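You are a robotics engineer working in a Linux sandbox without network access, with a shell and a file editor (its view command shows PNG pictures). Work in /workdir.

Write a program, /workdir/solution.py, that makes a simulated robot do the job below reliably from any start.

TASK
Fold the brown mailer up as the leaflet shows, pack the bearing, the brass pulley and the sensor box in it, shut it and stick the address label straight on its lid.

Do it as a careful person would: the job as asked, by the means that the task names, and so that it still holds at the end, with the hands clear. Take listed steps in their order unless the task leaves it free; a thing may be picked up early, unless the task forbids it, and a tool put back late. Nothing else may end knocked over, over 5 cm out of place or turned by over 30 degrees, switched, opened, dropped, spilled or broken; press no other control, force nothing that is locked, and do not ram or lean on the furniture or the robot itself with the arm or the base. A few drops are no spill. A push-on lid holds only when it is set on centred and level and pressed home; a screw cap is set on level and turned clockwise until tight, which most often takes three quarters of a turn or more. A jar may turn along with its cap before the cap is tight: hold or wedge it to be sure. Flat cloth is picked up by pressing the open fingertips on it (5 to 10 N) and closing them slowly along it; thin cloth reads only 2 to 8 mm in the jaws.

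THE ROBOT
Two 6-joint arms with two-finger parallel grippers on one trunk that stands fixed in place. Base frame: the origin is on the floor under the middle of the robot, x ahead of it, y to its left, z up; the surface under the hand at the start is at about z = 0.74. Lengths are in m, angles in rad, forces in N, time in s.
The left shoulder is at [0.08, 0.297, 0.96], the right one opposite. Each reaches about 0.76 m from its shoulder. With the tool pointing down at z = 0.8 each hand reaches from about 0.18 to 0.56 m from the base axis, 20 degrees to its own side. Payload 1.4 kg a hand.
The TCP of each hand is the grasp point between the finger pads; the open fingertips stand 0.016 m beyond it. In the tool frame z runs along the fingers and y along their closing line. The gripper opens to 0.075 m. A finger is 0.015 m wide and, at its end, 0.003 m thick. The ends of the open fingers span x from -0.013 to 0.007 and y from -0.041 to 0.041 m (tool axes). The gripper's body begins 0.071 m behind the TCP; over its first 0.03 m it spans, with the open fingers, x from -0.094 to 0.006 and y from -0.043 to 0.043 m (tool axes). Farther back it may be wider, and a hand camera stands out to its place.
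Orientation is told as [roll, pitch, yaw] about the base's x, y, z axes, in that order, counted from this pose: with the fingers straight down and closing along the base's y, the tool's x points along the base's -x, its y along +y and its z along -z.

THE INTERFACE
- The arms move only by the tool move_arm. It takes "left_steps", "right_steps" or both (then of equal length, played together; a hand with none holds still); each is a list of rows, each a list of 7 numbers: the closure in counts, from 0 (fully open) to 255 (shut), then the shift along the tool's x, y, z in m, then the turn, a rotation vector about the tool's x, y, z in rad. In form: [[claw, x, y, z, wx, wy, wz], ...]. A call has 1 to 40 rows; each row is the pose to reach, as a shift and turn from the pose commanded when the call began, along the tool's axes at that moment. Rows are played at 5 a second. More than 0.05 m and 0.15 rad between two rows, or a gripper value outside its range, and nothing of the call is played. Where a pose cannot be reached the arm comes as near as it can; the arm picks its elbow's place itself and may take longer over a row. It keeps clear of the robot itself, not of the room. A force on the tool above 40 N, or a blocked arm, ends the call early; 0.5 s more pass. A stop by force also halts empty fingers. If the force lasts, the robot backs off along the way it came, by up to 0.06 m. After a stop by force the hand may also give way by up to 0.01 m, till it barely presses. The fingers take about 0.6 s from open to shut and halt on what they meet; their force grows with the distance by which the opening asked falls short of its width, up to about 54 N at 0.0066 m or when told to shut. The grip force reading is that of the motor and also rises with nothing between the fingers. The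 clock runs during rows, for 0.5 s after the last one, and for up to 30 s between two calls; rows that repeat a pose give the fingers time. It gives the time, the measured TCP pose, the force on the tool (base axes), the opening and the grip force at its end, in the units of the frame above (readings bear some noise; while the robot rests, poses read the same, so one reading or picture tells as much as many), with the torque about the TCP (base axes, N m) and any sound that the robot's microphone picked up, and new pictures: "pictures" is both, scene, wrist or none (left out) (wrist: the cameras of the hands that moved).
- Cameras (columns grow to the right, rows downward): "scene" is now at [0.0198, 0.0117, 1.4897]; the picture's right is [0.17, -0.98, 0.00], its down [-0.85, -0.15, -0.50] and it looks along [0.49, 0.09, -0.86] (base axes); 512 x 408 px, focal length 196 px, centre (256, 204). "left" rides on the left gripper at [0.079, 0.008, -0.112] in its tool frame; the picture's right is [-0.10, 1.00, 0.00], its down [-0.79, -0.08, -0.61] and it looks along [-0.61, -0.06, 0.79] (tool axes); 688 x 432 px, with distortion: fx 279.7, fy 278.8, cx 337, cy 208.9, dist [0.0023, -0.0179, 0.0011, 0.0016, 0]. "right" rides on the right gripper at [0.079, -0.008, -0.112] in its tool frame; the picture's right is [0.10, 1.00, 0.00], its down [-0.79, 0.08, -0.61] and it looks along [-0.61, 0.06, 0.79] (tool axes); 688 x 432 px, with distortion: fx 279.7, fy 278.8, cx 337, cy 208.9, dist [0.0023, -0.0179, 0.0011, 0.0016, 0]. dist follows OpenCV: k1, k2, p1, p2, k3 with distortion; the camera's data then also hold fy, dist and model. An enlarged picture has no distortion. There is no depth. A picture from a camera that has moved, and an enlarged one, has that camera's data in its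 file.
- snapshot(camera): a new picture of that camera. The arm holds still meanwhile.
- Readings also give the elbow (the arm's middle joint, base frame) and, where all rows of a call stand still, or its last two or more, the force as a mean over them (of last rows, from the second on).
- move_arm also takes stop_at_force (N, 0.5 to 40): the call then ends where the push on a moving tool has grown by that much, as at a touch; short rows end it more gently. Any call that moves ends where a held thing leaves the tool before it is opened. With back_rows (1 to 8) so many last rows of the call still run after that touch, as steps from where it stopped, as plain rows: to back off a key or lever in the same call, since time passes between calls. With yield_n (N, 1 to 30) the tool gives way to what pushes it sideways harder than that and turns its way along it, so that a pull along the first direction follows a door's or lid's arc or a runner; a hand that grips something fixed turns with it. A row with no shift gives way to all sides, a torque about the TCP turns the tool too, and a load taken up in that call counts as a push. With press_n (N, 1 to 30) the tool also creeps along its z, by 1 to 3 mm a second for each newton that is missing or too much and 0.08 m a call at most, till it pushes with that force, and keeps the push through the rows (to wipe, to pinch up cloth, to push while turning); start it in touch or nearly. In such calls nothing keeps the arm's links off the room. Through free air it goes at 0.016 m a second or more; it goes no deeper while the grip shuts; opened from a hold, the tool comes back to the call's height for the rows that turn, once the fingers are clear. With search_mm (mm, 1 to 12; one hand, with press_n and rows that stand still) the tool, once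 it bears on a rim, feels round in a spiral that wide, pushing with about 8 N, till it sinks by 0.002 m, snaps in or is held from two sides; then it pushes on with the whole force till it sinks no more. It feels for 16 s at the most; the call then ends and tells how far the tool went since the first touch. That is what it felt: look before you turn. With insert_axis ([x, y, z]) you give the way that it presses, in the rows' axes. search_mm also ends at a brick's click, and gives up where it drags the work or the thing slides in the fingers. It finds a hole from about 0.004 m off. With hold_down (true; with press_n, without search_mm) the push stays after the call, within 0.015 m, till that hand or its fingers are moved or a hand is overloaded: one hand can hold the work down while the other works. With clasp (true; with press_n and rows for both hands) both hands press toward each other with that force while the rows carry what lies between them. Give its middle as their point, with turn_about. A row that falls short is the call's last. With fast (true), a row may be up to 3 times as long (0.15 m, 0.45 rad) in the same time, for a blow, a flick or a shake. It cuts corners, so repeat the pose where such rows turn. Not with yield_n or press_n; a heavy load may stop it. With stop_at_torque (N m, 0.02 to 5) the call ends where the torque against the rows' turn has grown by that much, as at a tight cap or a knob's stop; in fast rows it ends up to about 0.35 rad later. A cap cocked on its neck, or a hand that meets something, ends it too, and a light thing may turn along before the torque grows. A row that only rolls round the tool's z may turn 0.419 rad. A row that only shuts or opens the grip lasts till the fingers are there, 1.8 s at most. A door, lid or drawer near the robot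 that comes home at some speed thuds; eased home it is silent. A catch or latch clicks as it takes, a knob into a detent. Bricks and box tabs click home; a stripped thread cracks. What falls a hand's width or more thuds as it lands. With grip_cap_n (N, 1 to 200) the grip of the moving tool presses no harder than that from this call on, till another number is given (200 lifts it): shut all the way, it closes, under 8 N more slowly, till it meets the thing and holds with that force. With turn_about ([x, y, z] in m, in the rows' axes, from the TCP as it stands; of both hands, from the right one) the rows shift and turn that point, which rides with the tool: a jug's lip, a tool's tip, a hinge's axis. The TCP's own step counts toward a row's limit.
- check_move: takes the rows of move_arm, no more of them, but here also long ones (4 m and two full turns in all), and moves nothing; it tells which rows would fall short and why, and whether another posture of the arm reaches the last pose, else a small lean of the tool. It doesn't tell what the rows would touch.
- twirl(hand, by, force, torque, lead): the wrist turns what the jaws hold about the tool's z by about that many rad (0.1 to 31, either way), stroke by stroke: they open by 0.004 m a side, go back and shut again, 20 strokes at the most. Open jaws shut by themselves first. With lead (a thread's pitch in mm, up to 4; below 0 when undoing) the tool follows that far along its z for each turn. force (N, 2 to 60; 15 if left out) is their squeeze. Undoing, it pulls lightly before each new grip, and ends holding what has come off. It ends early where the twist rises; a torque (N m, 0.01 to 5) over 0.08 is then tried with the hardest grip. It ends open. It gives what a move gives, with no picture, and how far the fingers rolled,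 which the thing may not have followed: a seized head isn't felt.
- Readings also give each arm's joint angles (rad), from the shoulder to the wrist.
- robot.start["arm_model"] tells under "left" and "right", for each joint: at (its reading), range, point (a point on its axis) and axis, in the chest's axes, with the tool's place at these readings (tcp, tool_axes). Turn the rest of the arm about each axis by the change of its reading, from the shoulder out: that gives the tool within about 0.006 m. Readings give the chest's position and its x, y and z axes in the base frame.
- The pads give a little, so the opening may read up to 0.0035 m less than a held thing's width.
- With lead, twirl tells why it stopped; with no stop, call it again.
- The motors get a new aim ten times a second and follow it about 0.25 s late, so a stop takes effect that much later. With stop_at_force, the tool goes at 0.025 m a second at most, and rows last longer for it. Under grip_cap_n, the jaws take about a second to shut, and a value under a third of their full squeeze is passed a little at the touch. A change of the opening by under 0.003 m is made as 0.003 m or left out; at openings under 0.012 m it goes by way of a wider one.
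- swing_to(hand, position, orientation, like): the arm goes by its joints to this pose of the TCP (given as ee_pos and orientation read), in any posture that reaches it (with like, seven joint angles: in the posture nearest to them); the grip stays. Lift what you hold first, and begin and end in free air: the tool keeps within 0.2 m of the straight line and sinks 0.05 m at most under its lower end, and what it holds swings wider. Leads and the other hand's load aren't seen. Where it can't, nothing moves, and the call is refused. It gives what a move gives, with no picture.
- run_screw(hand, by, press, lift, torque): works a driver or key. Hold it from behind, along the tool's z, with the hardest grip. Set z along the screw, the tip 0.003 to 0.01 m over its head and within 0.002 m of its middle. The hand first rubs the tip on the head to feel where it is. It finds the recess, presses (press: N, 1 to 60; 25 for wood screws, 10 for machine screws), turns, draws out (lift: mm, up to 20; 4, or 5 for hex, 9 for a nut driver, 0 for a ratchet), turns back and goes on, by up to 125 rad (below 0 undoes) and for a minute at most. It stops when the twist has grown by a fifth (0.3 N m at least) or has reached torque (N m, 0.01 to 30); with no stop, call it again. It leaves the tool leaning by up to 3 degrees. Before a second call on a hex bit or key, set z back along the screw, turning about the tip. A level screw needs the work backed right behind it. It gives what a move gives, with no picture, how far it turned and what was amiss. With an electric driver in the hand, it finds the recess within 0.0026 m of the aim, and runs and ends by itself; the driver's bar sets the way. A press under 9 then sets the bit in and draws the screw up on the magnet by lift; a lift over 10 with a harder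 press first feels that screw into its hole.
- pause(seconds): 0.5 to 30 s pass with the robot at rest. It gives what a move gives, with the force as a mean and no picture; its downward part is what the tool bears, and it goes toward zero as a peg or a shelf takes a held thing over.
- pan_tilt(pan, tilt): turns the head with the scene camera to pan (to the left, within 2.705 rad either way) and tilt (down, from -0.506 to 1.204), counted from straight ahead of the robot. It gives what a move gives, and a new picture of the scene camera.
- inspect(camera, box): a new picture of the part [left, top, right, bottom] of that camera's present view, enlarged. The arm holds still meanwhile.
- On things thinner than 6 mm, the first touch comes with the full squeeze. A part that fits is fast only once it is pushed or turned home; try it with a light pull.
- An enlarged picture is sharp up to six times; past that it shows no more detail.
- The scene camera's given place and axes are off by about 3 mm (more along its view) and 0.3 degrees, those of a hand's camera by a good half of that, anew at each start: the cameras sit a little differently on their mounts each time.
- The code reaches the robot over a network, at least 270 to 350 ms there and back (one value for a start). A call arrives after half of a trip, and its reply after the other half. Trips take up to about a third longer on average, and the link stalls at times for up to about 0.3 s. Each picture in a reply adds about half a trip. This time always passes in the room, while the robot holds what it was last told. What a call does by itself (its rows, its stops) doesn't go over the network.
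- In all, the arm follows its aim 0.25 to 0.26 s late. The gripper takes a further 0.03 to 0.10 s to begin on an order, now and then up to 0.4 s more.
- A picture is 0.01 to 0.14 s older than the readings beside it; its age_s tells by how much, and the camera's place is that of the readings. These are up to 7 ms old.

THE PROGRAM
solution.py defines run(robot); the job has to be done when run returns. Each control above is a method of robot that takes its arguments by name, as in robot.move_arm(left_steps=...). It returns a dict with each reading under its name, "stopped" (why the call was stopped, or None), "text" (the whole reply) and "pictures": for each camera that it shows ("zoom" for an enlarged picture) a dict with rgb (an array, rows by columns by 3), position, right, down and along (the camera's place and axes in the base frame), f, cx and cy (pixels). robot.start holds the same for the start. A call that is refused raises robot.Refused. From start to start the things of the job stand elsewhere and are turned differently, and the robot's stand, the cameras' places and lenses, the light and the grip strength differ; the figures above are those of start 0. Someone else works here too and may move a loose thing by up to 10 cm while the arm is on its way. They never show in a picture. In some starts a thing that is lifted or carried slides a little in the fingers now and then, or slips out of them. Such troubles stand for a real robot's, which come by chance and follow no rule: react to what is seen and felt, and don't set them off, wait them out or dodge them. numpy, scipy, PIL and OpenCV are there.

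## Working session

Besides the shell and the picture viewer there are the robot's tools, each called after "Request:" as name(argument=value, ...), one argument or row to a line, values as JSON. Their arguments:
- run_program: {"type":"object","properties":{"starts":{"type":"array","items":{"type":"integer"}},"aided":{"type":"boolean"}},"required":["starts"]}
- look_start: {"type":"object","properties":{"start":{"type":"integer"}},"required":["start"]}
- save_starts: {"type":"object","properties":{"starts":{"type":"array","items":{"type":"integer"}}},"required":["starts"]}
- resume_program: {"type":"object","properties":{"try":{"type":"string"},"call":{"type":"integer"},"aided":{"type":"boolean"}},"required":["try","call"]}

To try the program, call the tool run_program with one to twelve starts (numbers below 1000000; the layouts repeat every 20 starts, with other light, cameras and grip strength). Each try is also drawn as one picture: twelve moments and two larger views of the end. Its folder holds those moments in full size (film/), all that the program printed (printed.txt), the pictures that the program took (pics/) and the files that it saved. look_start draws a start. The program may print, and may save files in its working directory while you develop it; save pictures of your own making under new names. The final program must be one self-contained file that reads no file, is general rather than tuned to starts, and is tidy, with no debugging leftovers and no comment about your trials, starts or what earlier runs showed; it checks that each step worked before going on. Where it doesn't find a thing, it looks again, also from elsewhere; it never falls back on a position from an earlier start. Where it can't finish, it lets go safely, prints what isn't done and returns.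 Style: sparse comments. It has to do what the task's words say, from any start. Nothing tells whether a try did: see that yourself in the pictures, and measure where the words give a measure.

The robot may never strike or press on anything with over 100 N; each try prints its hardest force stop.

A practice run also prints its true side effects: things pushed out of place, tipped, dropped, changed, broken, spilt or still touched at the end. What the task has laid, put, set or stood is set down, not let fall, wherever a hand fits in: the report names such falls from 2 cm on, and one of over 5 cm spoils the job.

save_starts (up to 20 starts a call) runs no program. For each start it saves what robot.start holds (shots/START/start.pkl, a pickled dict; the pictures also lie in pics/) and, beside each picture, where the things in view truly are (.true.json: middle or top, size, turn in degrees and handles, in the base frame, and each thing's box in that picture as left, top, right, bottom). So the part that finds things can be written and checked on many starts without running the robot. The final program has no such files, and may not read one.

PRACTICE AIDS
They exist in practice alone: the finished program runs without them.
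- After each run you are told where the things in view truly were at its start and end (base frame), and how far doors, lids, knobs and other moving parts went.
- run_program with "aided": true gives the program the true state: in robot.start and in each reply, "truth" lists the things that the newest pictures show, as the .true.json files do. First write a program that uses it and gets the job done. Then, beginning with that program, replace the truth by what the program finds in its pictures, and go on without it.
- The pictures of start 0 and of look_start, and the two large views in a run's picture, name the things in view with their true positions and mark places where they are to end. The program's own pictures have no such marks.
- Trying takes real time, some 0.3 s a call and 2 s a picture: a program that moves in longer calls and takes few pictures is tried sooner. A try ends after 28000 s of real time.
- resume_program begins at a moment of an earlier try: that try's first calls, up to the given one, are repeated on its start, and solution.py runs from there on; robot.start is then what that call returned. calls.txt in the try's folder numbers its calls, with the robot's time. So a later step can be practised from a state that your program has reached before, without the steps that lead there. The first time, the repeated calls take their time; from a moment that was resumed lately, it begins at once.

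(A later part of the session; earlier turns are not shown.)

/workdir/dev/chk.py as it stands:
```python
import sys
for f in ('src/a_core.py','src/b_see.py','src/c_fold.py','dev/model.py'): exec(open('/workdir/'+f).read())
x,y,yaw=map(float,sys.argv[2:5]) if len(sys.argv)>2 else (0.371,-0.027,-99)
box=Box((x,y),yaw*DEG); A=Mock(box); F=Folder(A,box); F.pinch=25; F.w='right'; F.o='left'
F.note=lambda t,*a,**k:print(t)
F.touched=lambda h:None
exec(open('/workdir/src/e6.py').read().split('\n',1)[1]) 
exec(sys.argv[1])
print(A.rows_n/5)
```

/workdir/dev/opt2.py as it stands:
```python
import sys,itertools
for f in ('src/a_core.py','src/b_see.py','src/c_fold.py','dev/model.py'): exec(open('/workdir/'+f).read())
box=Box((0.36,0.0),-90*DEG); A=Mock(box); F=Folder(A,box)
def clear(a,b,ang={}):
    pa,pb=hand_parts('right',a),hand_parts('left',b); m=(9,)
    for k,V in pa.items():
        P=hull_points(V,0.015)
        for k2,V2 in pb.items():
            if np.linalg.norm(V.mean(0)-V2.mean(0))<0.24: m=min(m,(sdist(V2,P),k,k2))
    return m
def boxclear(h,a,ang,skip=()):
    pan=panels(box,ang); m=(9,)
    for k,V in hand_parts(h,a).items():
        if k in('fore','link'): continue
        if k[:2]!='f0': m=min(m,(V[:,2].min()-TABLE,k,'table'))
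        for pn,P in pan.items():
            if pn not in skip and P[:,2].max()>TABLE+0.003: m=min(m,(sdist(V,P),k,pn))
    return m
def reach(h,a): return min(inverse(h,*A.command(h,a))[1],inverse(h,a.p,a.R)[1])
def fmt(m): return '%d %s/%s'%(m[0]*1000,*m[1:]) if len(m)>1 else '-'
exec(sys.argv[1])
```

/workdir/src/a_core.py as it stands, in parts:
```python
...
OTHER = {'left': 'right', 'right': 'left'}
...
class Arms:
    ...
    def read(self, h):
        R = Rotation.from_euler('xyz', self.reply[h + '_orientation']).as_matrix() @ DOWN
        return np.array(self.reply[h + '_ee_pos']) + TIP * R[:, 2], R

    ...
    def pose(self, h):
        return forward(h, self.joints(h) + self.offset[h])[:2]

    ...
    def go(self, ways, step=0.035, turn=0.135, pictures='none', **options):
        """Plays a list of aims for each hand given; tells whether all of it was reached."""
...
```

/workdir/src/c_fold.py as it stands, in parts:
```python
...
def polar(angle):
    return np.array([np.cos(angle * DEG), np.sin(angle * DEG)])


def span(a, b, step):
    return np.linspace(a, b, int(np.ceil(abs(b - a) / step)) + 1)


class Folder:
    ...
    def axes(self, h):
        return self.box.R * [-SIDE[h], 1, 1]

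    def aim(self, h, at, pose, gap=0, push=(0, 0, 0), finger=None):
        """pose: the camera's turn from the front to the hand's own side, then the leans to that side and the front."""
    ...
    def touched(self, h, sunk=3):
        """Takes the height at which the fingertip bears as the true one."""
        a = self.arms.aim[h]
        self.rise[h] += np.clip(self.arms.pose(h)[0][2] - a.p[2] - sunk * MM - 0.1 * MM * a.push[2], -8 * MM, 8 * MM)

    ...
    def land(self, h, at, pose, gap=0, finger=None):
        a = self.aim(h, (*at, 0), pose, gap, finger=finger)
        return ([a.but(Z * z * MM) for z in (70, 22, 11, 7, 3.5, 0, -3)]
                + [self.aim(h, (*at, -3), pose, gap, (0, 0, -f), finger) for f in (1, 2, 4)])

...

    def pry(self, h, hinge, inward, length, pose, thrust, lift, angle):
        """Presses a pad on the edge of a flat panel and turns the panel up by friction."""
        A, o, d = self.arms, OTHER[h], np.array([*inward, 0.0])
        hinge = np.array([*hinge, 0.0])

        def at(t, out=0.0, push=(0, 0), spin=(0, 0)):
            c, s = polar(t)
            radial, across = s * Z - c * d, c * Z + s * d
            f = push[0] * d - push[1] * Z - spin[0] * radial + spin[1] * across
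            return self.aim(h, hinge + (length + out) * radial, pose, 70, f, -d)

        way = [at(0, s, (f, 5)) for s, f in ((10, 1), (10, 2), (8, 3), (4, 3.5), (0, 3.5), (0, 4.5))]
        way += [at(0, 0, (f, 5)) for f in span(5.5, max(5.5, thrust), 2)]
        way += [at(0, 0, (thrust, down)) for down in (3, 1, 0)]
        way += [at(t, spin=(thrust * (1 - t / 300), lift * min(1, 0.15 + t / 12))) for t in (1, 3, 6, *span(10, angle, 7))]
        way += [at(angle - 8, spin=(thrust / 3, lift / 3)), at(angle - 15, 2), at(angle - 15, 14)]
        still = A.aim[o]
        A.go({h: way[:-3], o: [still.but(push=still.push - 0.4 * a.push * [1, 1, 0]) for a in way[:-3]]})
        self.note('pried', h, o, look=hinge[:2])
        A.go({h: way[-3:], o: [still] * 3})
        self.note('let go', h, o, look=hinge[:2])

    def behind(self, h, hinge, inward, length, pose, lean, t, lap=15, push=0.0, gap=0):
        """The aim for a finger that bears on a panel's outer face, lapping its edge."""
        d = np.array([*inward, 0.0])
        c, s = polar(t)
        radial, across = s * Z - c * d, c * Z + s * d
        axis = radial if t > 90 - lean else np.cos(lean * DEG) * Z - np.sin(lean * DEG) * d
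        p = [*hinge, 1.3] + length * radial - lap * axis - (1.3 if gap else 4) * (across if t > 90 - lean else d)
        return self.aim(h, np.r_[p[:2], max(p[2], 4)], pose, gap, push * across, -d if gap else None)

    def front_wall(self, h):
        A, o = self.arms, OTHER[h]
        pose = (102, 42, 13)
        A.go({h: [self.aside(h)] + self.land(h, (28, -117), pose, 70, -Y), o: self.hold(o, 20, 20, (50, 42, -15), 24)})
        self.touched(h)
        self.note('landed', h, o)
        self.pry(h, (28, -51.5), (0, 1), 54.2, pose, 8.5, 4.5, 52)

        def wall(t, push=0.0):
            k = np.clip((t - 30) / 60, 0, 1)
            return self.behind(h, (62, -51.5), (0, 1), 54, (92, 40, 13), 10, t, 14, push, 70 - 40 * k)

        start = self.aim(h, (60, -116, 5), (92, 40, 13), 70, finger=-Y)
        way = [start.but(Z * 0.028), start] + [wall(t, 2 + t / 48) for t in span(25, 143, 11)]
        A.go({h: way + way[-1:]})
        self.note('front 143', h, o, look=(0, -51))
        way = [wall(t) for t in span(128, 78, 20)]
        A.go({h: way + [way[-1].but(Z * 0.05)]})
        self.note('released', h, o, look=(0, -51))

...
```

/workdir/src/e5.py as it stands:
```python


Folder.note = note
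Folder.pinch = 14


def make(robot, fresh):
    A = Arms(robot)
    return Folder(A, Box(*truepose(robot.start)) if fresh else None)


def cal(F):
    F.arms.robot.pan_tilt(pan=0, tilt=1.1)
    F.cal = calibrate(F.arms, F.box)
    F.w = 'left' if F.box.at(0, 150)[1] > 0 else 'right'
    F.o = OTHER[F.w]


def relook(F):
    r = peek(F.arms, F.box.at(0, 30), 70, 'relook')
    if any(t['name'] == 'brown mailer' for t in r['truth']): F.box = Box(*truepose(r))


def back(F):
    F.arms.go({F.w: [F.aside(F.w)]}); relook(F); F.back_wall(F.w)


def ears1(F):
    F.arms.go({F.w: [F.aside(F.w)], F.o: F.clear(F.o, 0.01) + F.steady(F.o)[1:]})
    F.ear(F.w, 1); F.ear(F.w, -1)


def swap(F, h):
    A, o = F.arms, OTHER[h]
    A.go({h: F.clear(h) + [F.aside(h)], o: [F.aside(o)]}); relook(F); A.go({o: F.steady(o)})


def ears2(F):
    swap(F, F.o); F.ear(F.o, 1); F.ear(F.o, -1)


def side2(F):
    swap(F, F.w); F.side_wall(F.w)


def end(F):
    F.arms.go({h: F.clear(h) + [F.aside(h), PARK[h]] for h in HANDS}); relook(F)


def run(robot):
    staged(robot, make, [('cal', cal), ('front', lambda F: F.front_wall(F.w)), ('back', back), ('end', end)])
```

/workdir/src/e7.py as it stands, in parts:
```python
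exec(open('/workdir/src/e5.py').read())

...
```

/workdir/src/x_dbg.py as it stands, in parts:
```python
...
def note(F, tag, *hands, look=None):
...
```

View /tmp/m.png

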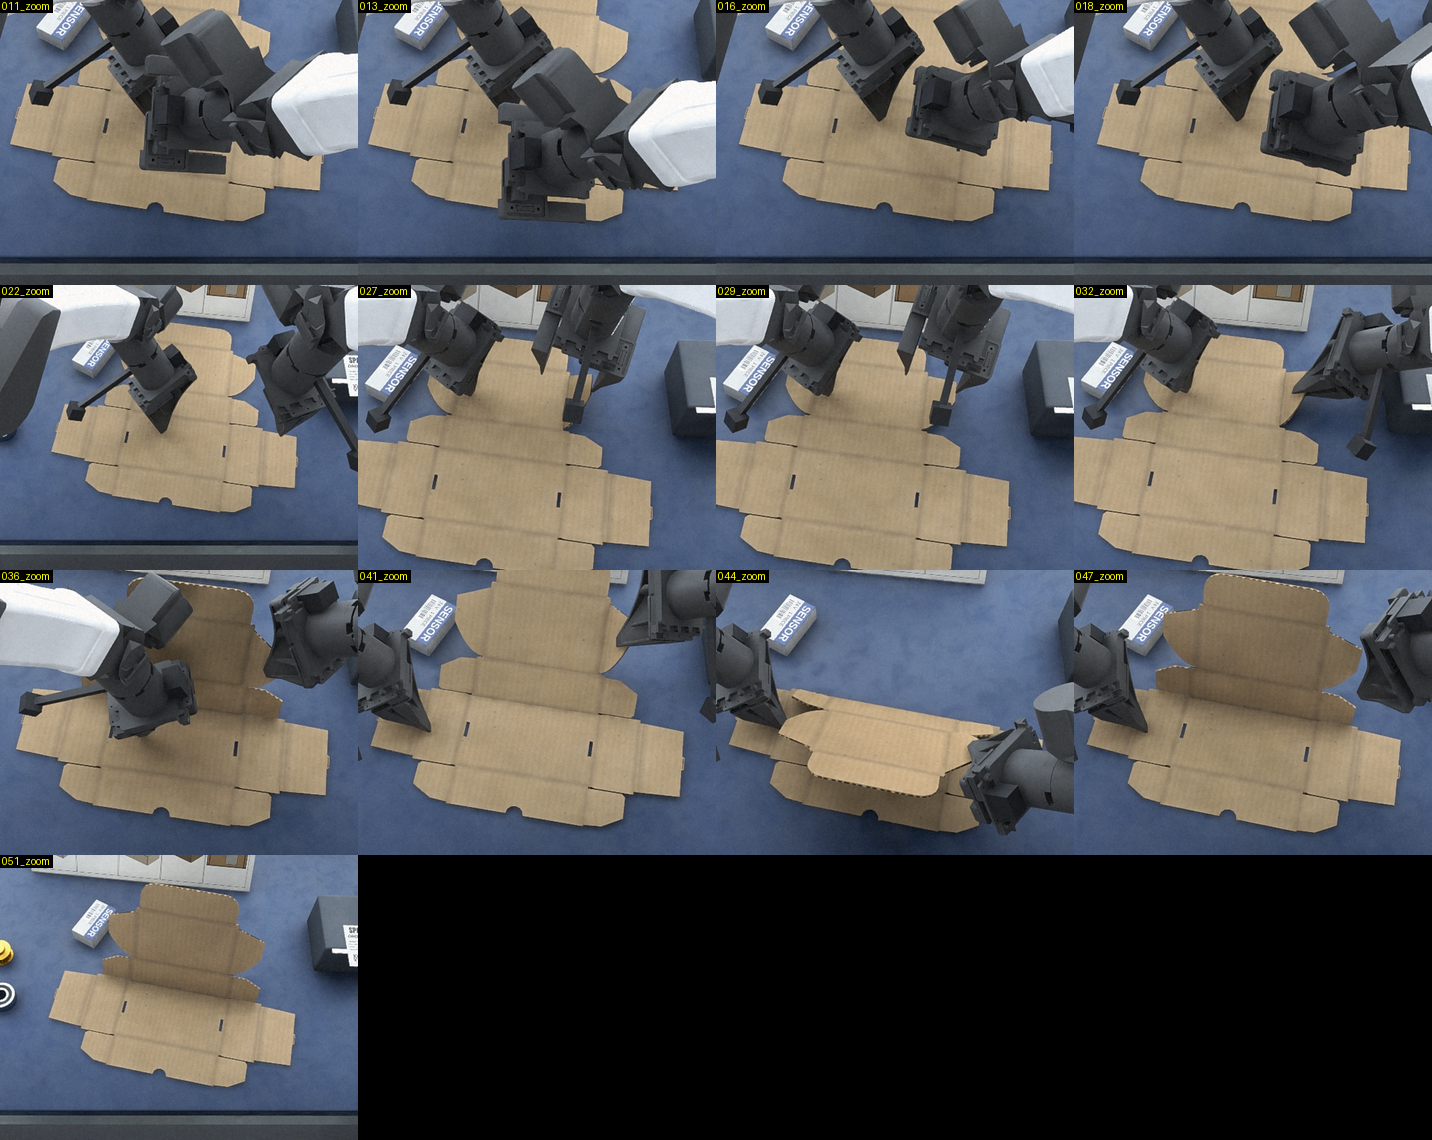

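```bash
cd /workdir && ./lg 033 | head -5; grep -l "V\[k\]" runs/*/solution.py; python3 dev/opt2.py '
for pose,d in (((102,42,13),Y),((90,42,13),Y),((100,35,12),Y),((80,35,14),Y),((90,35,9),Y),((90,25,12),Y),((-10,12,32),-X),((0,12,18),-X)):
    a=F.aim("right",(0,0,0),pose,70,finger=-d); M=F.axes("right"); R=M.T@a.R
    n=R[:,1]*np.sign(R[:,1]@d)
    c=[R[:,0]*x for x in (-4,6)]
    lo,hi=sorted(c,key=lambda p:p[2])
    print(pose,"normal elev %.1f az %.1f"%(np.degrees(np.arcsin(n[2])),np.degrees(np.arctan2(np.cross(d,n)[2],n@d))),"low corner lead %.1f, other is higher by %.1f"%((lo-hi)@d,(hi-lo)[2]),"low is","straight" if lo is c[1] else "slanted")
'; for r in 030 031 032; do ./lg $r | cut -c1-150; done
```

```text
## 033_start1
resumed cal mismatch 0.0004 10.5 10.5
(25, 0, (102, 42, 13), 70, 236) ,
(60, 5, (90, 36, 18), 0, 222) ,
(60, 5, (90, 0, 0), 0, 208) ,
runs/032_start1/solution.py
(102, 42, 13) normal elev 12.5 az 9.0 low corner lead 2.4, other is higher by 4.4 low is straight
(90, 42, 13) normal elev 7.0 az -1.8 low corner lead 0.3, other is higher by 4.7 low is straight
(100, 35, 12) normal elev 9.5 az 8.4 low corner lead 1.9, other is higher by 3.3 low is straight
(80, 35, 14) normal elev 3.6 az -10.7 low corner lead -1.5, other is higher by 3.7 low is straight
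(90, 35, 9) normal elev 4.5 az -0.8 low corner lead 0.1, other is higher by 3.5 low is straight
(90, 25, 12) normal elev 5.1 az -0.5 low corner lead 0.1, other is higher by 2.0 low is straight
(-10, 12, 32) normal elev 8.7 az -8.7 low corner lead 1.9, other is higher by 2.8 low is straight
(0, 12, 18) normal elev 4.2 az 0.2 low corner lead 0.0, other is higher by 1.1 low is straight
## 030_start1
resumed cal mismatch 0.0004 10.5 10.5
 5 [15] hold: l [51 19 2] err [ 1 -3 -3] gap 0
 6 [19] landed: r [ 24 -80 6] err [0 2 4] gap 70 rise 1.0
 7 [21] push: r [ 29 -62 7] err [5 9 1] gap 70
 9 [23] light: r [ 29 -61 7] err [4 9 1] gap 70
 10 [25] up: r [ 29 -61 12] err [ 4 10 0] gap 70
 fw=4 | [0.373, -0.028, 0.741] yaw -98.0 tilt 0
 relook | [0.373, -0.028, 0.741] yaw -98.0 tilt 0
!! stopped in row 8 (right hand): the force on the tool passed its limit at 40 N (the readings are from after the stop); the commanded pose is now the
 16 [32] landed: r [ 23 -99 10] err [0 0 0] gap 36 rise -2.0
 17 [35] push: r [ 27 -94 8] err [ 2 -6 3] gap 37
 19 [37] light: r [ 11 -44 31] err [-14 44 26] gap 36
 20 [39] up: r [ 8 -38 38] err [-17 50 26] gap 36
 | [0.372, -0.029, 0.742] yaw -98.0 tilt 0
 relook | [0.371, -0.029, 0.742] yaw -98.0 tilt 0
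 25 [46] landed: r [ 22 -88 5] err [-2 -1 5] gap 60 rise 0.4
 26 [48] push: r [ 24 -48 10] err [-1 28 4] gap 60
 28 [50] light: r [ 12 -36 18] err [-12 40 12] gap 60
 29 [52] up: r [ 6 -26 30] err [-18 50 18] gap 60
 | [0.392, -0.035, 0.741] yaw -87.0 tilt 0
 relook | [0.392, -0.035, 0.741] yaw -87.0 tilt 0
== after test call 34 real 168
## 031_start1
resumed cal mismatch 0.0004 10.5 10.5
 5 [17] landed: r [ 25 -82 8] err [0 0 4] gap 70 rise 1.5 l [22 18 3] err [ 2 -2 -2] gap 0 rise 0.0
 6 [23] pried: r [ 33 -12 56] err [ 8 33 1] gap 70 l [21 16 2] err [ 1 -4 -3] gap 0
 | [0.372, -0.027, 0.741] yaw -99.0 tilt 0
 9 [25] let go: r [ 26 -69 49] err [ 1 1 -2] gap 70 l [21 18 3] err [ 1 -2 -2] gap 0
 | [0.372, -0.027, 0.741] yaw -99.0 tilt 0
!! None ["rightn: row 2 (row 2: the arm would meet the robot's body; short by 0.007 m and 0.017 rad)"]
 11 [27] front 143: r [ 58 -113 41] err [0 0 0] gap 0 l [21 18 3] err [ 1 -2 -2] gap 0
 | [0.372, -0.027, 0.741] yaw -99.0 tilt 0
 13 [30] released: r [ 63 -76 88] err [ 1 -2 -3] gap 0 l [21 18 3] err [ 1 -2 -2] gap 0
 | [0.372, -0.027, 0.741] yaw -99.0 tilt 0
== after front call 15 real 78
 relook | [0.372, -0.027, 0.741] yaw -99.0 tilt 0
 18 [41] landed: r [ 96 164 2] err [-2 -4 -3] gap 70 rise -3.7 l [ 56 149 4] err [ 1 -6 -2] gap 0 rise 0.0
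 19 [47] pried: r [ 77 162 29] err [ 14 -6 -12] gap 70 l [ 53 148 3] err [-2 -7 -2] gap 0
 rlw=40 | [0.372, -0.027, 0.742] yaw -99.0 tilt 0
 21 [49] let go: r [ 84 165 40] err [-2 -3 -2] gap 70 l [ 55 148 3] err [ 0 -7 -3] gap 0
 rlw=16 | [0.372, -0.027, 0.742] yaw -99.0 tilt 0
 23 [53] wing pinched: r [ 82 159 31] err [5 2 8] gap 2 l [ 55 148 3] err [ 0 -7 -2] gap 0
 rlw=89 | [0.372, -0.027, 0.742] yaw -99.0 tilt 0
 26 [62] wall 88: r [ 90 112 80] err [13 11 -4] gap 2 l [ 63 -11 4] err [ 3 -6 -1] gap 0
 rlw=88 low=3 lfe=2 lbe=1 lid=5 bw=21 | [0.36, -0.027, 0.745] yaw -105.0 tilt 2
!! stopped in row 6 (left hand): the force on the tool passed its limit at 40 N (the readings are from after the stop); the commanded pose is now the 
 28 [64] wall 143: r [95 72 91] err [0 0 0] gap 2 l [ 64 -18 8] err [0 0 0] gap 0
 rlw=88 low=1 lbe=1 lid=11 lfe=1 bw=23 fw=2 | [0.332, -0.023, 0.745] yaw -107.0 tilt 2
 30 [68] released: r [ 78 52 140] err [ 1 -6 -6] gap 30 l [ 66 -18 8] err [1 0 0] gap 0
 lbe=1 low=1 bw=8 rlw=52 lfe=1 fw=1 | [0.3, -0.015, 0.741] yaw -100.0 tilt 0
== after back call 32 real 184
 relook | [0.3, -0.015, 0.741] yaw -100.0 tilt 0
== after end call 35 real 194
!! None ['rightn: row 3 (row 3: joint 4 at its end (1 is at the shoulder); short by 0.02 m and 0.035 rad)']
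## 032_start1
resumed cal mismatch 0.0004 10.5 10.5
((90, 42, 13), 70, 10, 0) rise 1.4 moved [ 4.9 19.7 5.8] F [ 2. -7. -2.] fw=3.4 | [0.371, -0.027, 0.741] yaw -99.0 tilt 0
((90, 42, 13), 70, 7, 0) rise 1.2 moved [ 5.5 21. 5.8] F [ 0. -3. -1.] fw=3.7 low=0.7 | [0.372, -0.027, 0.741] yaw -99.0 tilt 0
((90, 35, 9), 70, 8, 0) rise 1.1 moved [ 5.2 19.5 5.2] F [ 1. -6. -2.] fw=3.3 low=0.9 | [0.373, -0.028, 0.741] yaw -98.0 tilt 0
((90, 35, 14), 75, 10, 0) rise 1.3 moved [ 5.4 20.2 5.2] F [ 2. -8. -3.] fw=3.0 low=0.9 | [0.374, -0.028, 0.741] yaw -98.0 tilt 0
((90, 35, 14), 75, 6, 0) rise 1.1 moved [ 4.6 18.4 6. ] F [-1. -4. -5.] fw=4.0 low=0.8 | [0.374, -0.028, 0.741] yaw -98.0 tilt 0
((100, 35, 12), 75, 8, 0) rise 1.3 moved [ 5. 18.4 6.5] F [ 1. -5. -1.] fw=4.4 low=0.8 | [0.374, -0.028, 0.741] yaw -98.0 tilt 0
((80, 35, 14), 75, 8, 0) rise 0.7 moved [-19.2 69. 30.4] F [-1. -0. -1.] low=0.8 | [0.374, -0.028, 0.741] yaw -98.0 tilt 0
((90, 42, 13), 70, 10, 3) rise 1.6 moved [ 5.1 19.6 5.9] F [ 1. -7. -2.] fw=3.7 low=0.7 | [0.375, -0.028, 0.741] yaw -97.0 tilt 0
((90, 25, 12), 75, 8, 0) rise 0.7 moved [ 3.5 18. 5.3] F [ 1. -6. -2.] fw=3.4 low=0.7 | [0.375, -0.028, 0.741] yaw -97.0 tilt 0
((90, 42, 13), 70, 10, 0) rise 1.9 moved [ 5.4 20. 5.9] F [ 3. -8. -2.] fw=3.9 low=0.7 | [0.376, -0.028, 0.741] yaw -97.0 tilt 0
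== after test call 46 real 305
```

```bash
cd /workdir && grep -n "def front_wall" -A8 runs/031_start1/solution.py | head -14; python3 dev/opt2.py '
for pose,d in (((93,42,10),Y),((95,42,8),Y),((93,40,12),Y),((95,38,9),Y),((-6,11,32),-X),((-4,12,18),-X)):
    a=F.aim("right",(0,0,0),pose,70,finger=-d); M=F.axes("right"); R=M.T@a.R
    n=R[:,1]*np.sign(R[:,1]@d)
    c=[R[:,0]*x for x in (-4,6)]
    lo,hi=sorted(c,key=lambda p:p[2])
    print(pose,"normal elev %.1f az %.1f"%(np.degrees(np.arcsin(n[2])),np.degrees(np.arctan2(np.cross(d,n)[2],n@d))),"low corner lead %.1f, other is higher by %.1f"%((lo-hi)@d,(hi-lo)[2]),"low is","straight" if lo is c[1] else "slanted")
'
```

```text
482:    def front_wall(self, h):
483-        A, o = self.arms, OTHER[h]
484-        pose = (90, 42, 13)
485-        A.go({h: [self.aside(h)] + self.land(h, (24, -117), pose, 70, -Y), o: self.hold(o, 20, 20, (50, 42, -15), 24)})
486-        self.touched(h)
487-        self.note('landed', h, o)
488-        self.pry(h, (24, -51.5), (0, 1), 54.2, pose, 10, 2.5, 58)
489-        pose = (90, 36, 18)
490-
(93, 42, 10) normal elev 6.7 az 1.3 low corner lead 0.8, other is higher by 4.7 low is straight
(95, 42, 8) normal elev 6.6 az 3.4 low corner lead 1.1, other is higher by 4.6 low is straight
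(93, 40, 12) normal elev 7.7 az 1.3 low corner lead 0.8, other is higher by 4.3 low is straight
(95, 38, 9) normal elev 6.6 az 3.6 low corner lead 1.0, other is higher by 3.9 low is straight
(-6, 11, 32) normal elev 7.1 az -5.0 low corner lead 1.2, other is higher by 2.9 low is straight
(-4, 12, 18) normal elev 4.6 az -3.8 low corner lead 0.7, other is higher by 1.1 low is straight
```

```bash
cd /workdir && python3 - <<'E'
s=open('src/c_fold.py').read()
a=s.index("    def pry(self"); b=s.index("    def behind(self")
s=s[:a]+'''    def pry(self, h, hinge, inward, length, pose, thrust, lift, angle):
        """Presses a pad on the edge of a flat panel and turns the panel up by friction."""
        A, d = self.arms, np.array([*inward, 0.0])
        hinge = np.array([*hinge, 0.0])

        def at(t, out=0.0, push=(0, 0), spin=(0, 0)):
            c, s = polar(t)
            radial, across = s * Z - c * d, c * Z + s * d
            f = push[0] * d - push[1] * Z - spin[0] * radial + spin[1] * across
            return self.aim(h, hinge + (length + out) * radial, pose, 70, f, -d)

        def turning(angles):
            return [at(t, spin=(thrust * (1 - t / 300), lift * min(1, 0.15 + t / 12))) for t in angles]

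        def caught():
            return (A.pose(h)[0] - at(0).p) @ self.axes(h) @ d < 0.022

        for attempt in range(5):
            if attempt:
                A.go({h: [at(12), at(12, 11)] + self.land(h, (hinge - (length + 11) * d)[:2], pose, 70, -d)[2:]})
            self.touched(h)
            way = [at(0, s, (f, 5)) for s, f in ((10, 1), (10, 2), (8, 3), (4, 3.5), (0, 3.5), (0, 4.5))]
            way += [at(0, 0, (f, 5)) for f in span(5.5, max(5.5, thrust), 2)]
            way += [at(0, 0, (thrust, down)) for down in (3, 1, 0)]
            A.go({h: way + turning((1, 3, 5, 8))})
            self.note('edge', h, OTHER[h])
            if caught():
                break
        A.go({h: turning(span(13, angle, 7))})
        self.note('pried', h, OTHER[h], look=hinge[:2])
        A.go({h: [at(angle - 8, spin=(thrust / 3, lift / 3)), at(angle - 15, 2), at(angle - 15, 14)]})

'''+s[b:]
s=s.replace("""        pose = (102, 42, 13)""","""        pose = (93, 42, 10)""").replace("pose, 8.5, 4.5, 52)","pose, 7.5, 4.5, 52)")
s=s.replace("""        self.touched(h)
        self.note('landed', h, o)
""","")
open('src/c_fold.py','w').write(s)
s=open('src/e5.py').read()
s=s.replace("('back', back), ('end', end)","('back', back), ('ears1', ears1), ('ears2', ears2), ('end', end)")
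open('src/e5.py','w').write(s)
E
python3 dev/chk.py '
A.go({h:[F.aside(h)] for h in HANDS})
F.front_wall("right")
A.ang=dict(front=78,back=72)
A.go({h:F.clear(h)+[F.aside(h)] for h in HANDS})
A.skip=("rbe","rfe")
A.go({"left":F.steady("left")})
F.ear("right",1);F.ear("right",-1)
' 0.371 -0.027 -99; ./mk e5
```

```text
  12 rows: l reach 15  | r reach 15 
  20 rows: hands 15 link/f2-1@6 | l reach 43 
  15 rows: hands 23 body/f3-1@4
edge
   7 rows: hands 27 link/f2-1@6
pried
   3 rows: hands 31 link/f2-1@0
  16 rows: hands 13 j5/f2-1@14
front 143
   6 rows: hands 18 j5/f2-1@0
released
  16 rows: hands 16 fore/f2-1@6 | l box -29 j5/flap@0 | l reach 43 
  16 rows: hands 67 body/body@4 | l box 2 f2+1/lid@10
  10 rows: hands 116 j5/f2+1@0 | r box -3 body/rwing@9
ear start
  20 rows: hands 2 body/f2+1@18 | r box -10 body/rwing@8
ear over
  10 rows: hands 5 body/f2-1@0 | r box -8 body/rwing@6
ear free
  12 rows: hands 16 motor/f2-1@11 | r box 8 f1-1/front@11
ear start
  13 rows: hands 6 motor/f2-1@12 | r box 6 f1-1/front@0
ear over
   6 rows: hands 9 motor/f2-1@0 | r box 21 f1+1/front@0
ear free
49.9
smoke ok: == after end call 80 real 6
```

```bash
cd /workdir && sed -i "s/('back', back), ('ears1', ears1), ('ears2', ears2), ('end', end)/('back', back)/" src/e5.py && ./mk e5
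```

```text
smoke ok: == after back call 51 real 5
```

Request:
resume_program(
  try="022_start1",
  call=4,
  aided=true,
)

```text
start 1: the program ran to its end; ended at 101 s after 33 calls; force stops 0; side effects: none; picture: runs/035_start1/film.png
truly, at the start (base frame, m): brown mailer middle [0.371, -0.027, 0.741], turned -99.0 degrees; bearing middle [0.399, 0.262, 0.749], turned -117.0 degrees; brown mailer inside top [0.375, -0.028, 0.743], turned -99.0 degrees; brass pulley middle [0.486, 0.278, 0.753], turned -111.0 degrees; sensor box middle [0.547, 0.114, 0.753], turned 149.0 degrees; address label middle [0.46, -0.329, 0.815], turned -91.0 degrees; brown mailer right front ear middle [0.278, -0.121, 0.741], turned to -0.0 degrees (shut 90.0, open 0.0); brown mailer right outer wall middle [0.353, -0.141, 0.741], turned to -0.0 degrees (shut 90.0, open 0.0); brown mailer right wall top middle [0.348, -0.17, 0.741], turned to -0.0 degrees (shut 90.0, open 0.0); brown mailer front wall middle [0.294, -0.015, 0.741], turned to 0.0 degrees (shut 90.0, open 0.0); brown mailer right inner wall middle [0.343, -0.199, 0.741], turned to -0.0 degrees (shut 90.0, open 0.0); brown mailer right back ear middle [0.43, -0.145, 0.741], turned to 0.0 degrees (shut 90.0, open 0.0); brown mailer left front ear middle [0.313, 0.091, 0.741], turned to -0.0 degrees (shut 90.0, open 0.0); brown mailer back wall middle [0.448, -0.04, 0.741], turned to -0.0 degrees (shut 90.0, open 0.0); brown mailer left inner wall middle [0.399, 0.144, 0.741], turned to -0.0 degrees (shut 90.0, open 0.0); brown mailer left wall top middle [0.394, 0.116, 0.741], turned to -0.0 degrees (shut 90.0, open 0.0)
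truly, at the end (base frame, m): brown mailer middle [0.371, -0.022, 0.742], turned -101.0 degrees; brown mailer inside top [0.375, -0.022, 0.743], turned -101.0 degrees; brass pulley middle [0.486, 0.278, 0.753], turned -111.0 degrees; sensor box middle [0.547, 0.114, 0.753], turned 149.0 degrees; address label middle [0.46, -0.329, 0.815], turned -91.0 degrees; label feeder middle [0.504, -0.33, 0.777], turned -91.0 degrees; brown mailer right inner wall middle [0.338, -0.192, 0.742], turned to 0.0 degrees (shut 90.0, open 0.0)
truly, parts that move: brown mailer right front ear turns from 90 (shut) to 0 (open) degrees: -0 at the start, -0 to -0 on the way, 0 at the end; brown mailer right outer wall turns from 90 (shut) to 0 (open) degrees: -0 at the start, -0 to -0 on the way, -0 at the end; brown mailer right wall top turns from 90 (shut) to 0 (open) degrees: -0 at the start, -0 to -0 on the way, 0 at the end; brown mailer front wall turns from 90 (shut) to 0 (open) degrees: 0 at the start, 0 to 5.5 on the way, 0.1 at the end; brown mailer right inner wall turns from 90 (shut) to 0 (open) degrees: -0 at the start, -0 to -0 on the way, 0 at the end; brown mailer right back ear turns from 90 (shut) to 0 (open) degrees: 0 at the start, -3.2 to 0.1 on the way, -1.1 at the end; brown mailer left front ear turns from 90 (shut) to 0 (open) degrees: -0 at the start, -0 to 1.4 on the way, 1.4 at the end; brown mailer back wall turns from 90 (shut) to 0 (open) degrees: -0 at the start, -0 to 71.1 on the way, 36.7 at the end
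```

```bash
cd /workdir && ./lg 035 && ./wz 035 s 4 0.7
```

```text
## 035_start1
resumed cal mismatch 0.0004 10.5 10.5
 6 [21] edge: r [ 30 -61 16] err [3 9 0] gap 71 l [23 18 3] err [ 3 -2 -3] gap 0
 7 [23] pried: r [22 -3 66] err [-5 48 15] gap 70 l [23 18 3] err [ 3 -2 -3] gap 0
 low=0.6 | [0.372, -0.027, 0.741] yaw -99.0 tilt 0
 11 [30] front 143: r [67 7 31] err [ 5 12 -1] gap 30 l [22 18 3] err [ 2 -2 -3] gap 0
 low=0.6 | [0.372, -0.027, 0.741] yaw -99.0 tilt 0
 13 [33] released: r [ 66 -42 94] err [ 4 0 -3] gap 38 l [22 18 3] err [ 2 -2 -3] gap 0
 low=0.6 | [0.372, -0.027, 0.741] yaw -99.0 tilt 0
== after front call 15 real 90
 relook low=0.6 | [0.372, -0.027, 0.741] yaw -99.0 tilt 0
 19 [48] edge: r [ 87 168 9] err [-1 -3 -1] gap 71 l [ 56 144 3] err [ 1 -6 -3] gap 0
 20 [50] pried: r [ 72 168 38] err [ 3 -4 -2] gap 71 l [ 56 144 3] err [ 1 -6 -3] gap 0
 llw=0.3 rlw=50 low=0.6 | [0.372, -0.028, 0.742] yaw -99.0 tilt 0
 23 [58] wing pinched: r [ 97 166 13] err [ 5 1 -1] gap 3 l [ 56 144 3] err [ 1 -6 -3] gap 0
 rlw=47 llw=0.3 low=0.6 | [0.372, -0.028, 0.742] yaw -99.0 tilt 0
 26 [68] wall 80: r [101 69 105] err [4 4 2] gap 3 l [45 -6 2] err [ 5 -6 -3] gap 0
 rlw=36 low=0.6 bw=71 lid=5 llw=0.3 | [0.372, -0.027, 0.741] yaw -99.0 tilt 0
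 29 [78] moved: r [ 95 126 81] err [3 0 2] gap 3 l [135 -9 -1] err [ 3 -4 -5] gap 0
 lwt=1.1 rlw=46 low=0.7 lfe=0.8 lid=3.4 bw=37 | [0.374, -0.021, 0.743] yaw -100.0 tilt 1
 31 [84] wall 138: r [ 92 -21 80] err [-5 2 5] gap 3 l [134 -10 0] err [ 2 -5 -5] gap 0
 lwt=1.2 rlw=-28 lbe=-3.5 llw=0.3 lfe=1.4 rbe=-3.2 | [0.371, -0.022, 0.741] yaw -101.0 tilt 0
 33 [89] released: r [129 40 139] err [-2 2 1] gap 30 l [134 -10 -1] err [ 2 -5 -5] gap 0
 lwt=1.2 lfe=1.4 lbe=-1.1 rlw=3.1 rbe=-1.1 llw=0.3 | [0.371, -0.022, 0.741] yaw -101.0 tilt 0
== after back call 35 real 270
```

```bash
cd /workdir && for r in runs/0{1,2}*; do f=$r/log.txt; [ -f $f ] || f=$r/printed.txt; m=$(grep -o "fw=[0-9.]*" $f | tr '\n' ' ' | cut -c1-150); [ -n "$m" ] && echo $r $m; done
```

```text
runs/010_start14 fw=0 fw=7 fw=7 fw=9 fw=5 fw=10 fw=3 fw=8 fw=0 fw=0 fw=0 fw=0 fw=0 fw=0 fw=0 fw=0 fw=0 fw=0
runs/011_start14 fw=0 fw=0 fw=0 fw=0 fw=0 fw=0 fw=0 fw=0 fw=0 fw=0 fw=0 fw=0
runs/012_start14 fw=27 fw=17 fw=60 fw=27 fw=77 fw=40 fw=115 fw=61 fw=61
runs/013_start0 fw=0 fw=0 fw=0 fw=0 fw=0 fw=0 fw=0 fw=0 fw=0 fw=0 fw=0 fw=0 fw=0 fw=0 fw=0 fw=0 fw=0 fw=0
runs/013_start13 fw=0 fw=0 fw=0 fw=0 fw=0 fw=0 fw=0 fw=0 fw=0 fw=0 fw=0 fw=0
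runs/013_start14 fw=26 fw=10 fw=10 fw=10 fw=10 fw=10 fw=10
runs/015_start14 fw=1 fw=1 fw=0 fw=0 fw=0 fw=0 fw=0 fw=0 fw=0 fw=0 fw=0 fw=0 fw=0 fw=0 fw=0
runs/015_start17 fw=11 fw=11 fw=18 fw=17 fw=17 fw=17 fw=3 fw=3 fw=3 fw=3 fw=0 fw=1 fw=0 fw=1 fw=8
runs/015_start19 fw=5 fw=5 fw=46 fw=20 fw=18 fw=15 fw=16 fw=16 fw=16 fw=16 fw=16 fw=16 fw=16 fw=16 fw=16
runs/016_start4 fw=3 fw=3 fw=8 fw=8 fw=47 fw=25 fw=59 fw=29 fw=29 fw=29 fw=29 fw=29 fw=29 fw=29 fw=29
runs/016_start6 fw=9 fw=9 fw=51 fw=26 fw=26 fw=26 fw=26 fw=26 fw=26 fw=26 fw=26 fw=26 fw=26
runs/017_start4 fw=56 fw=28 fw=28 fw=28 fw=28 fw=28 fw=28 fw=28 fw=28
runs/018_start1 fw=0 fw=0 fw=0 fw=0 fw=0 fw=0 fw=0 fw=0 fw=0 fw=0
runs/019_start4 fw=11 fw=11 fw=11 fw=11 fw=11 fw=48 fw=18 fw=15 fw=15 fw=15 fw=13 fw=13 fw=13 fw=13 fw=13 fw=13 fw=13 fw=13 fw=13 fw=13 fw=13
runs/020_start4 fw=108 fw=58 fw=135 fw=72 fw=143 fw=80 fw=160 fw=90 fw=161 fw=94 fw=94
runs/022_start1 fw=0 fw=0 fw=0 fw=0 fw=0
runs/025_start1 fw=0 fw=0 fw=0
runs/026_start1 fw=0 fw=0 fw=0
runs/027_start1 fw=0 fw=0 fw=0 fw=0 fw=0 fw=0 fw=0
runs/028_start1 fw=0 fw=0
runs/029_start1 fw=0 fw=0 fw=0 fw=0
```

```bash
cd /workdir && cat runs/016_start6/log.txt | cut -c1-220 | head -20; tail -75 runs/016_start6/solution.py
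```

```text
left True [-0.19 -0.2   0.4  -0.06  0.32 -1.92] [ 0.1 -0.   0. ]
right True [-0.35 -4.37  5.3  -5.24  1.58  5.02] [0.6 0.1 0.2]
left False [-0.19 -0.2   0.4  -0.06  0.32 -1.92] [ 0.1 -0.   0. ]
right True [-0.59 -4.38  5.66 -5.66  1.7   5.1 ] [0.4 0.9 0.3]
left True [-0.16 -0.26  0.32  0.07  0.54 -2.07] [-0.  0. -0.]
right True [-0.55 -4.35  5.45 -5.48  1.66  5.04] [0.3 1.1 0.1]
[ 0.325 -0.153  0.74 ] -30.173520029644333
[18/33] over r [ 257. -198.  749.] err [-0.6  0.3 -0.7] rot [0.2 0.  0.1] F [-0.  0.  1.] gap 75.0
[20/35] down r [ 256. -201.  743.] err [-1.8 -2.5  1.6] rot [-0.5  0.1 -0. ] F [-2. -3. 16.] gap 74.8
[21/39] closed r [ 257. -199.  743.] err [-2.3 -2.1  1.7] rot [ 0.   0.3 -0.1] F [-0. -2. 11.] gap 67.4
margin 0.7196074562945647
[23/43] rolled, expect 32 gap 68 r [ 265. -195.  762.] err [ 3.6 -1.6  5.2] rot [-0.1 -0.4  0. ] F [-0. -2. 24.] gap 56.8
     fw=9 lfe=0 low=0 lwt=0 bw=0 rfe=0 liw=0 lbe=0 row=0 rwt=0 | [0.325, -0.154, 0.741] yaw -30.0 tilt 0
    free fw=9 lfe=0 low=0 lwt=0 rfe=0 bw=0 liw=0 lbe=0 row=0 rwt=0 | [0.325, -0.154, 0.742] yaw -30.0 tilt 0
[31/59] over r [ 257. -199.  749.] err [-0.7 -0.1 -0.5] rot [0.1 0.2 0.3] F [ 4. -0. -2.] gap 75.0
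[32/61] down r [ 256. -201.  743.] err [-1.7 -2.7  1.6] rot [-0.4  0.3  0.4] F [-1. -3. 15.] gap 74.8
[34/65] closed r [ 257. -200.  743.] err [-1.7 -3.2  1.8] rot [-0.1  0.5  0.3] F [-1. -3. 12.] gap 65.8
margin 0.518632503308881
[36/70] rolled, expect 58 gap 63 r [ 268. -192.  771.] err [ 4.4 -3.8  8.6] rot [-0.3 -0.3  1. ] F [ 2. -2. 24.] gap 55.2
     fw=51 lfe=0 low=1 lwt=0 rfe=0 bw=0 liw=0 lbe=0 row=0 rwt=0 | [0.327, -0.15, 0.741] yaw -31.0 tilt 0
    """Vertical tool closing along the given line, in the better of its two turns."""
    a = np.arctan2(closing[1], closing[0]) - np.pi / 2
    return max((R_lean @ tool(a + k * np.pi) for k in (0, 1)), key=lambda R: min(0.5, inverse(h, p, R)[1]) - 0.01 * abs(inverse(h, p, R)[0][5]))


def edge_roll(A, h, hinge, out, L, theta=0.0, roll=38 * DEG, press=18.0, squeeze=10, tag=''):
    reach = L * np.cos(theta) + CARD * np.sin(theta)
    b = OPEN - 5 * MM - reach
    B = hinge - out * b + Z * CARD
    ax = np.cross(out, Z)
    R = square(h, B, out)
    d = L * np.sin(theta)
    def aim(alpha, gap, span, push):
        Q = rot(ax * alpha)
        n = Q @ out
        F = -Z * push
        return Aim(B + n * span / 2, Q @ R, gap, F, np.cross(-n * span / 2, F) * (alpha > 0))
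    a0 = aim(-2 * DEG, OPEN, OPEN, 0)
    A.go({h: [a0.but(Z * 0.06), a0.but(Z * 0.008)]}); A.settle(h); show(A, h, 'over')
    A.go({h: [aim(-2 * DEG, OPEN, OPEN, 10)] * 2}); show(A, h, 'down')
    A.go({h: [aim(-2 * DEG, OPEN - 0.02, OPEN - 5 * MM, 8)] * 4}, grip_cap_n=squeeze); show(A, h, 'closed')
    way = []
    for alpha in np.linspace(0, roll, int(roll / 0.125) + 2)[1:]:
        th = np.linspace(0, 2.5, 500)
        e = np.array([b + L * np.cos(th), L * np.sin(th)])
        k = np.argmax(e[1] * np.cos(alpha) - e[0] * np.sin(alpha) >= d)
        span = e[0, k] * np.cos(alpha) + e[1, k] * np.sin(alpha)
        way.append(aim(alpha, span - 0.012, span, press))
    print('margin', min(inverse(h, *A.command(h, a))[1] for a in way)); A.go({h: way}, turn=0.145, grip_cap_n=squeeze); show(A, h, 'rolled, expect %d gap %d' % (th[k] / DEG, span * 1000))
    peek(A, hinge, tag=tag)
    last = aim(roll, A.gap(h) + 0.004, span, 0)
    A.go({h: [last.but(push=-Z * 5), last.but(Z * 0.01), last.but(Z * 0.05)]})
    return peek(A, hinge, tag='free')


def now(r, name):
    return [t['now'] for t in r['truth'] if t['name'] == 'brown mailer ' + name][0] * DEG


def run(robot):
    A = Arms(robot)
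    box = Box(*truepose(robot.start))
    robot.pan_tilt(pan=0, tilt=1.1)
    cal = calibrate(A, box)
    print(box.centre, box.yaw / DEG)
    w = 'left' if box.centre[1] > 0 else 'right'; o = OTHER[w]; s = SIDE[w]
    A.go({o: [Aim([0.3, -0.3 * s, 0.9], tool(0), OPEN)]})
    e = 35 * np.sign(box.u @ (shoulder(w) - box.centre))
    th = 0
    for k in range(3):
        hinge = box.at(e, -51.5); out = -box.v
        r = edge_roll(A, w, hinge, out, 54.2 * MM, th, roll=(25 if th < 0.05 else 38) * DEG)
        th = now(r, 'front wall'); box = Box(*truepose(r))
        if th > 0.25: break
    hinge = box.at(e, -51.5, 1.3); out = -box.v
    hp = box.at(-e * 1.5, 15, 2.6)
    lean = unit((shoulder(o) - hp) * [1, 1, 0])
    hold = Aim(hp, tool(np.arctan2(-lean[1], -lean[0]) + 0 * SIDE[o], lean + box.v * 0.5, 30 * DEG), 0.0)
    R = tool(np.arctan2(-out[1], -out[0]), out, 35 * DEG)
    R = square(w, hinge, out, rot(np.cross(Z, out) * 40 * DEG))
    def arc(th, r=0.042):
        th = th * DEG
        return Aim(hinge + r * (out * np.cos(th) + Z * np.sin(th)) + 0.004 * (out * np.sin(th) - Z * np.cos(th)), R, 0.0)
    st = Aim(hinge + out * 0.065 + Z * 0.005, R, 0.0)
    A.go({w: [A.aim[w].but(Z * 0.03), st.but(Z * 0.08), st]}, grip_cap_n=200)
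    A.go({o: [hold.but(Z * 0.06), hold, hold.but(push=-Z * 20)]})
    show(A, o, 'hold'); show(A, w, 'start')
    for top in (110, 140, 160, 180):
        ts = list(range(10 if top == 110 else 50, top + 1, 10))
        way = [arc(t).but(push=(-out * np.sin(t * DEG) + Z * np.cos(t * DEG)) * (5 if t < 175 else 15) * (k > 1)) for k, t in enumerate(ts)]
        A.go({w: way + way[-1:]}); show(A, w, 'top %d' % top); peek(A, hinge)
        A.go({w: [a.but(push=[0, 0, 0]) for a in way[::-2]] + [arc(45)]}); peek(A, hinge, tag='rest')
    A.go({h: [A.aim[h].but(Z * 0.08, push=[0, 0, 0])] for h in HANDS}); peek(A, hinge, tag='end')
    A.go({h: [PARK[h]] for h in HANDS})
    robot.pan_tilt(pan=2, tilt=-0.4)
```

```bash
cd /workdir && ./lg 033 | cut -c1-120; python3 - <<'E'
import pickle
s=pickle.load(open('/workdir/shots/1/start.pkl','rb'))
print([k for k in s]); 
E
```

```text
## 033_start1
resumed cal mismatch 0.0004 10.5 10.5
(25, 0, (102, 42, 13), 70, 236) ,
(60, 5, (90, 36, 18), 0, 222) ,
(60, 5, (90, 0, 0), 0, 208) ,
(60, 5, (0, 0, 0), 0, 170) ,
(60, 50, (0, 0, 30), 0, 189) ,
(100, 55, (110, 40, 22), 0, 231) ,
(200, 0, (0, 12, 18), 70, 273) ,
(200, 0, (90, 0, 0), 0, 208) ,
(0, 0, (45, 35, 25), 0, 264) ,
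(60, 120, (0, 0, 30), 0, 170) ,
(320, 0, (0, 0, 0), 0, 208) ,
(-60, 0, (90, 0, 0), 0, 208) ,
== after test call 79 real 91
['stopped', 'text', 'time_s', 'left_ee_pos', 'left_orientation', 'left_ft_force', 'left_moment', 'left_finger_gap', 'left_gripper_force', 'left_joint angles', 'left_elbow', 'right_ee_pos', 'right_orientation', 'right_ft_force', 'right_moment', 'right_finger_gap', 'right_gripper_force', 'right_joint angles', 'right_elbow', 'chest position', 'chest axes', 'head pan, tilt', 'pictures', 'arm_model']
```

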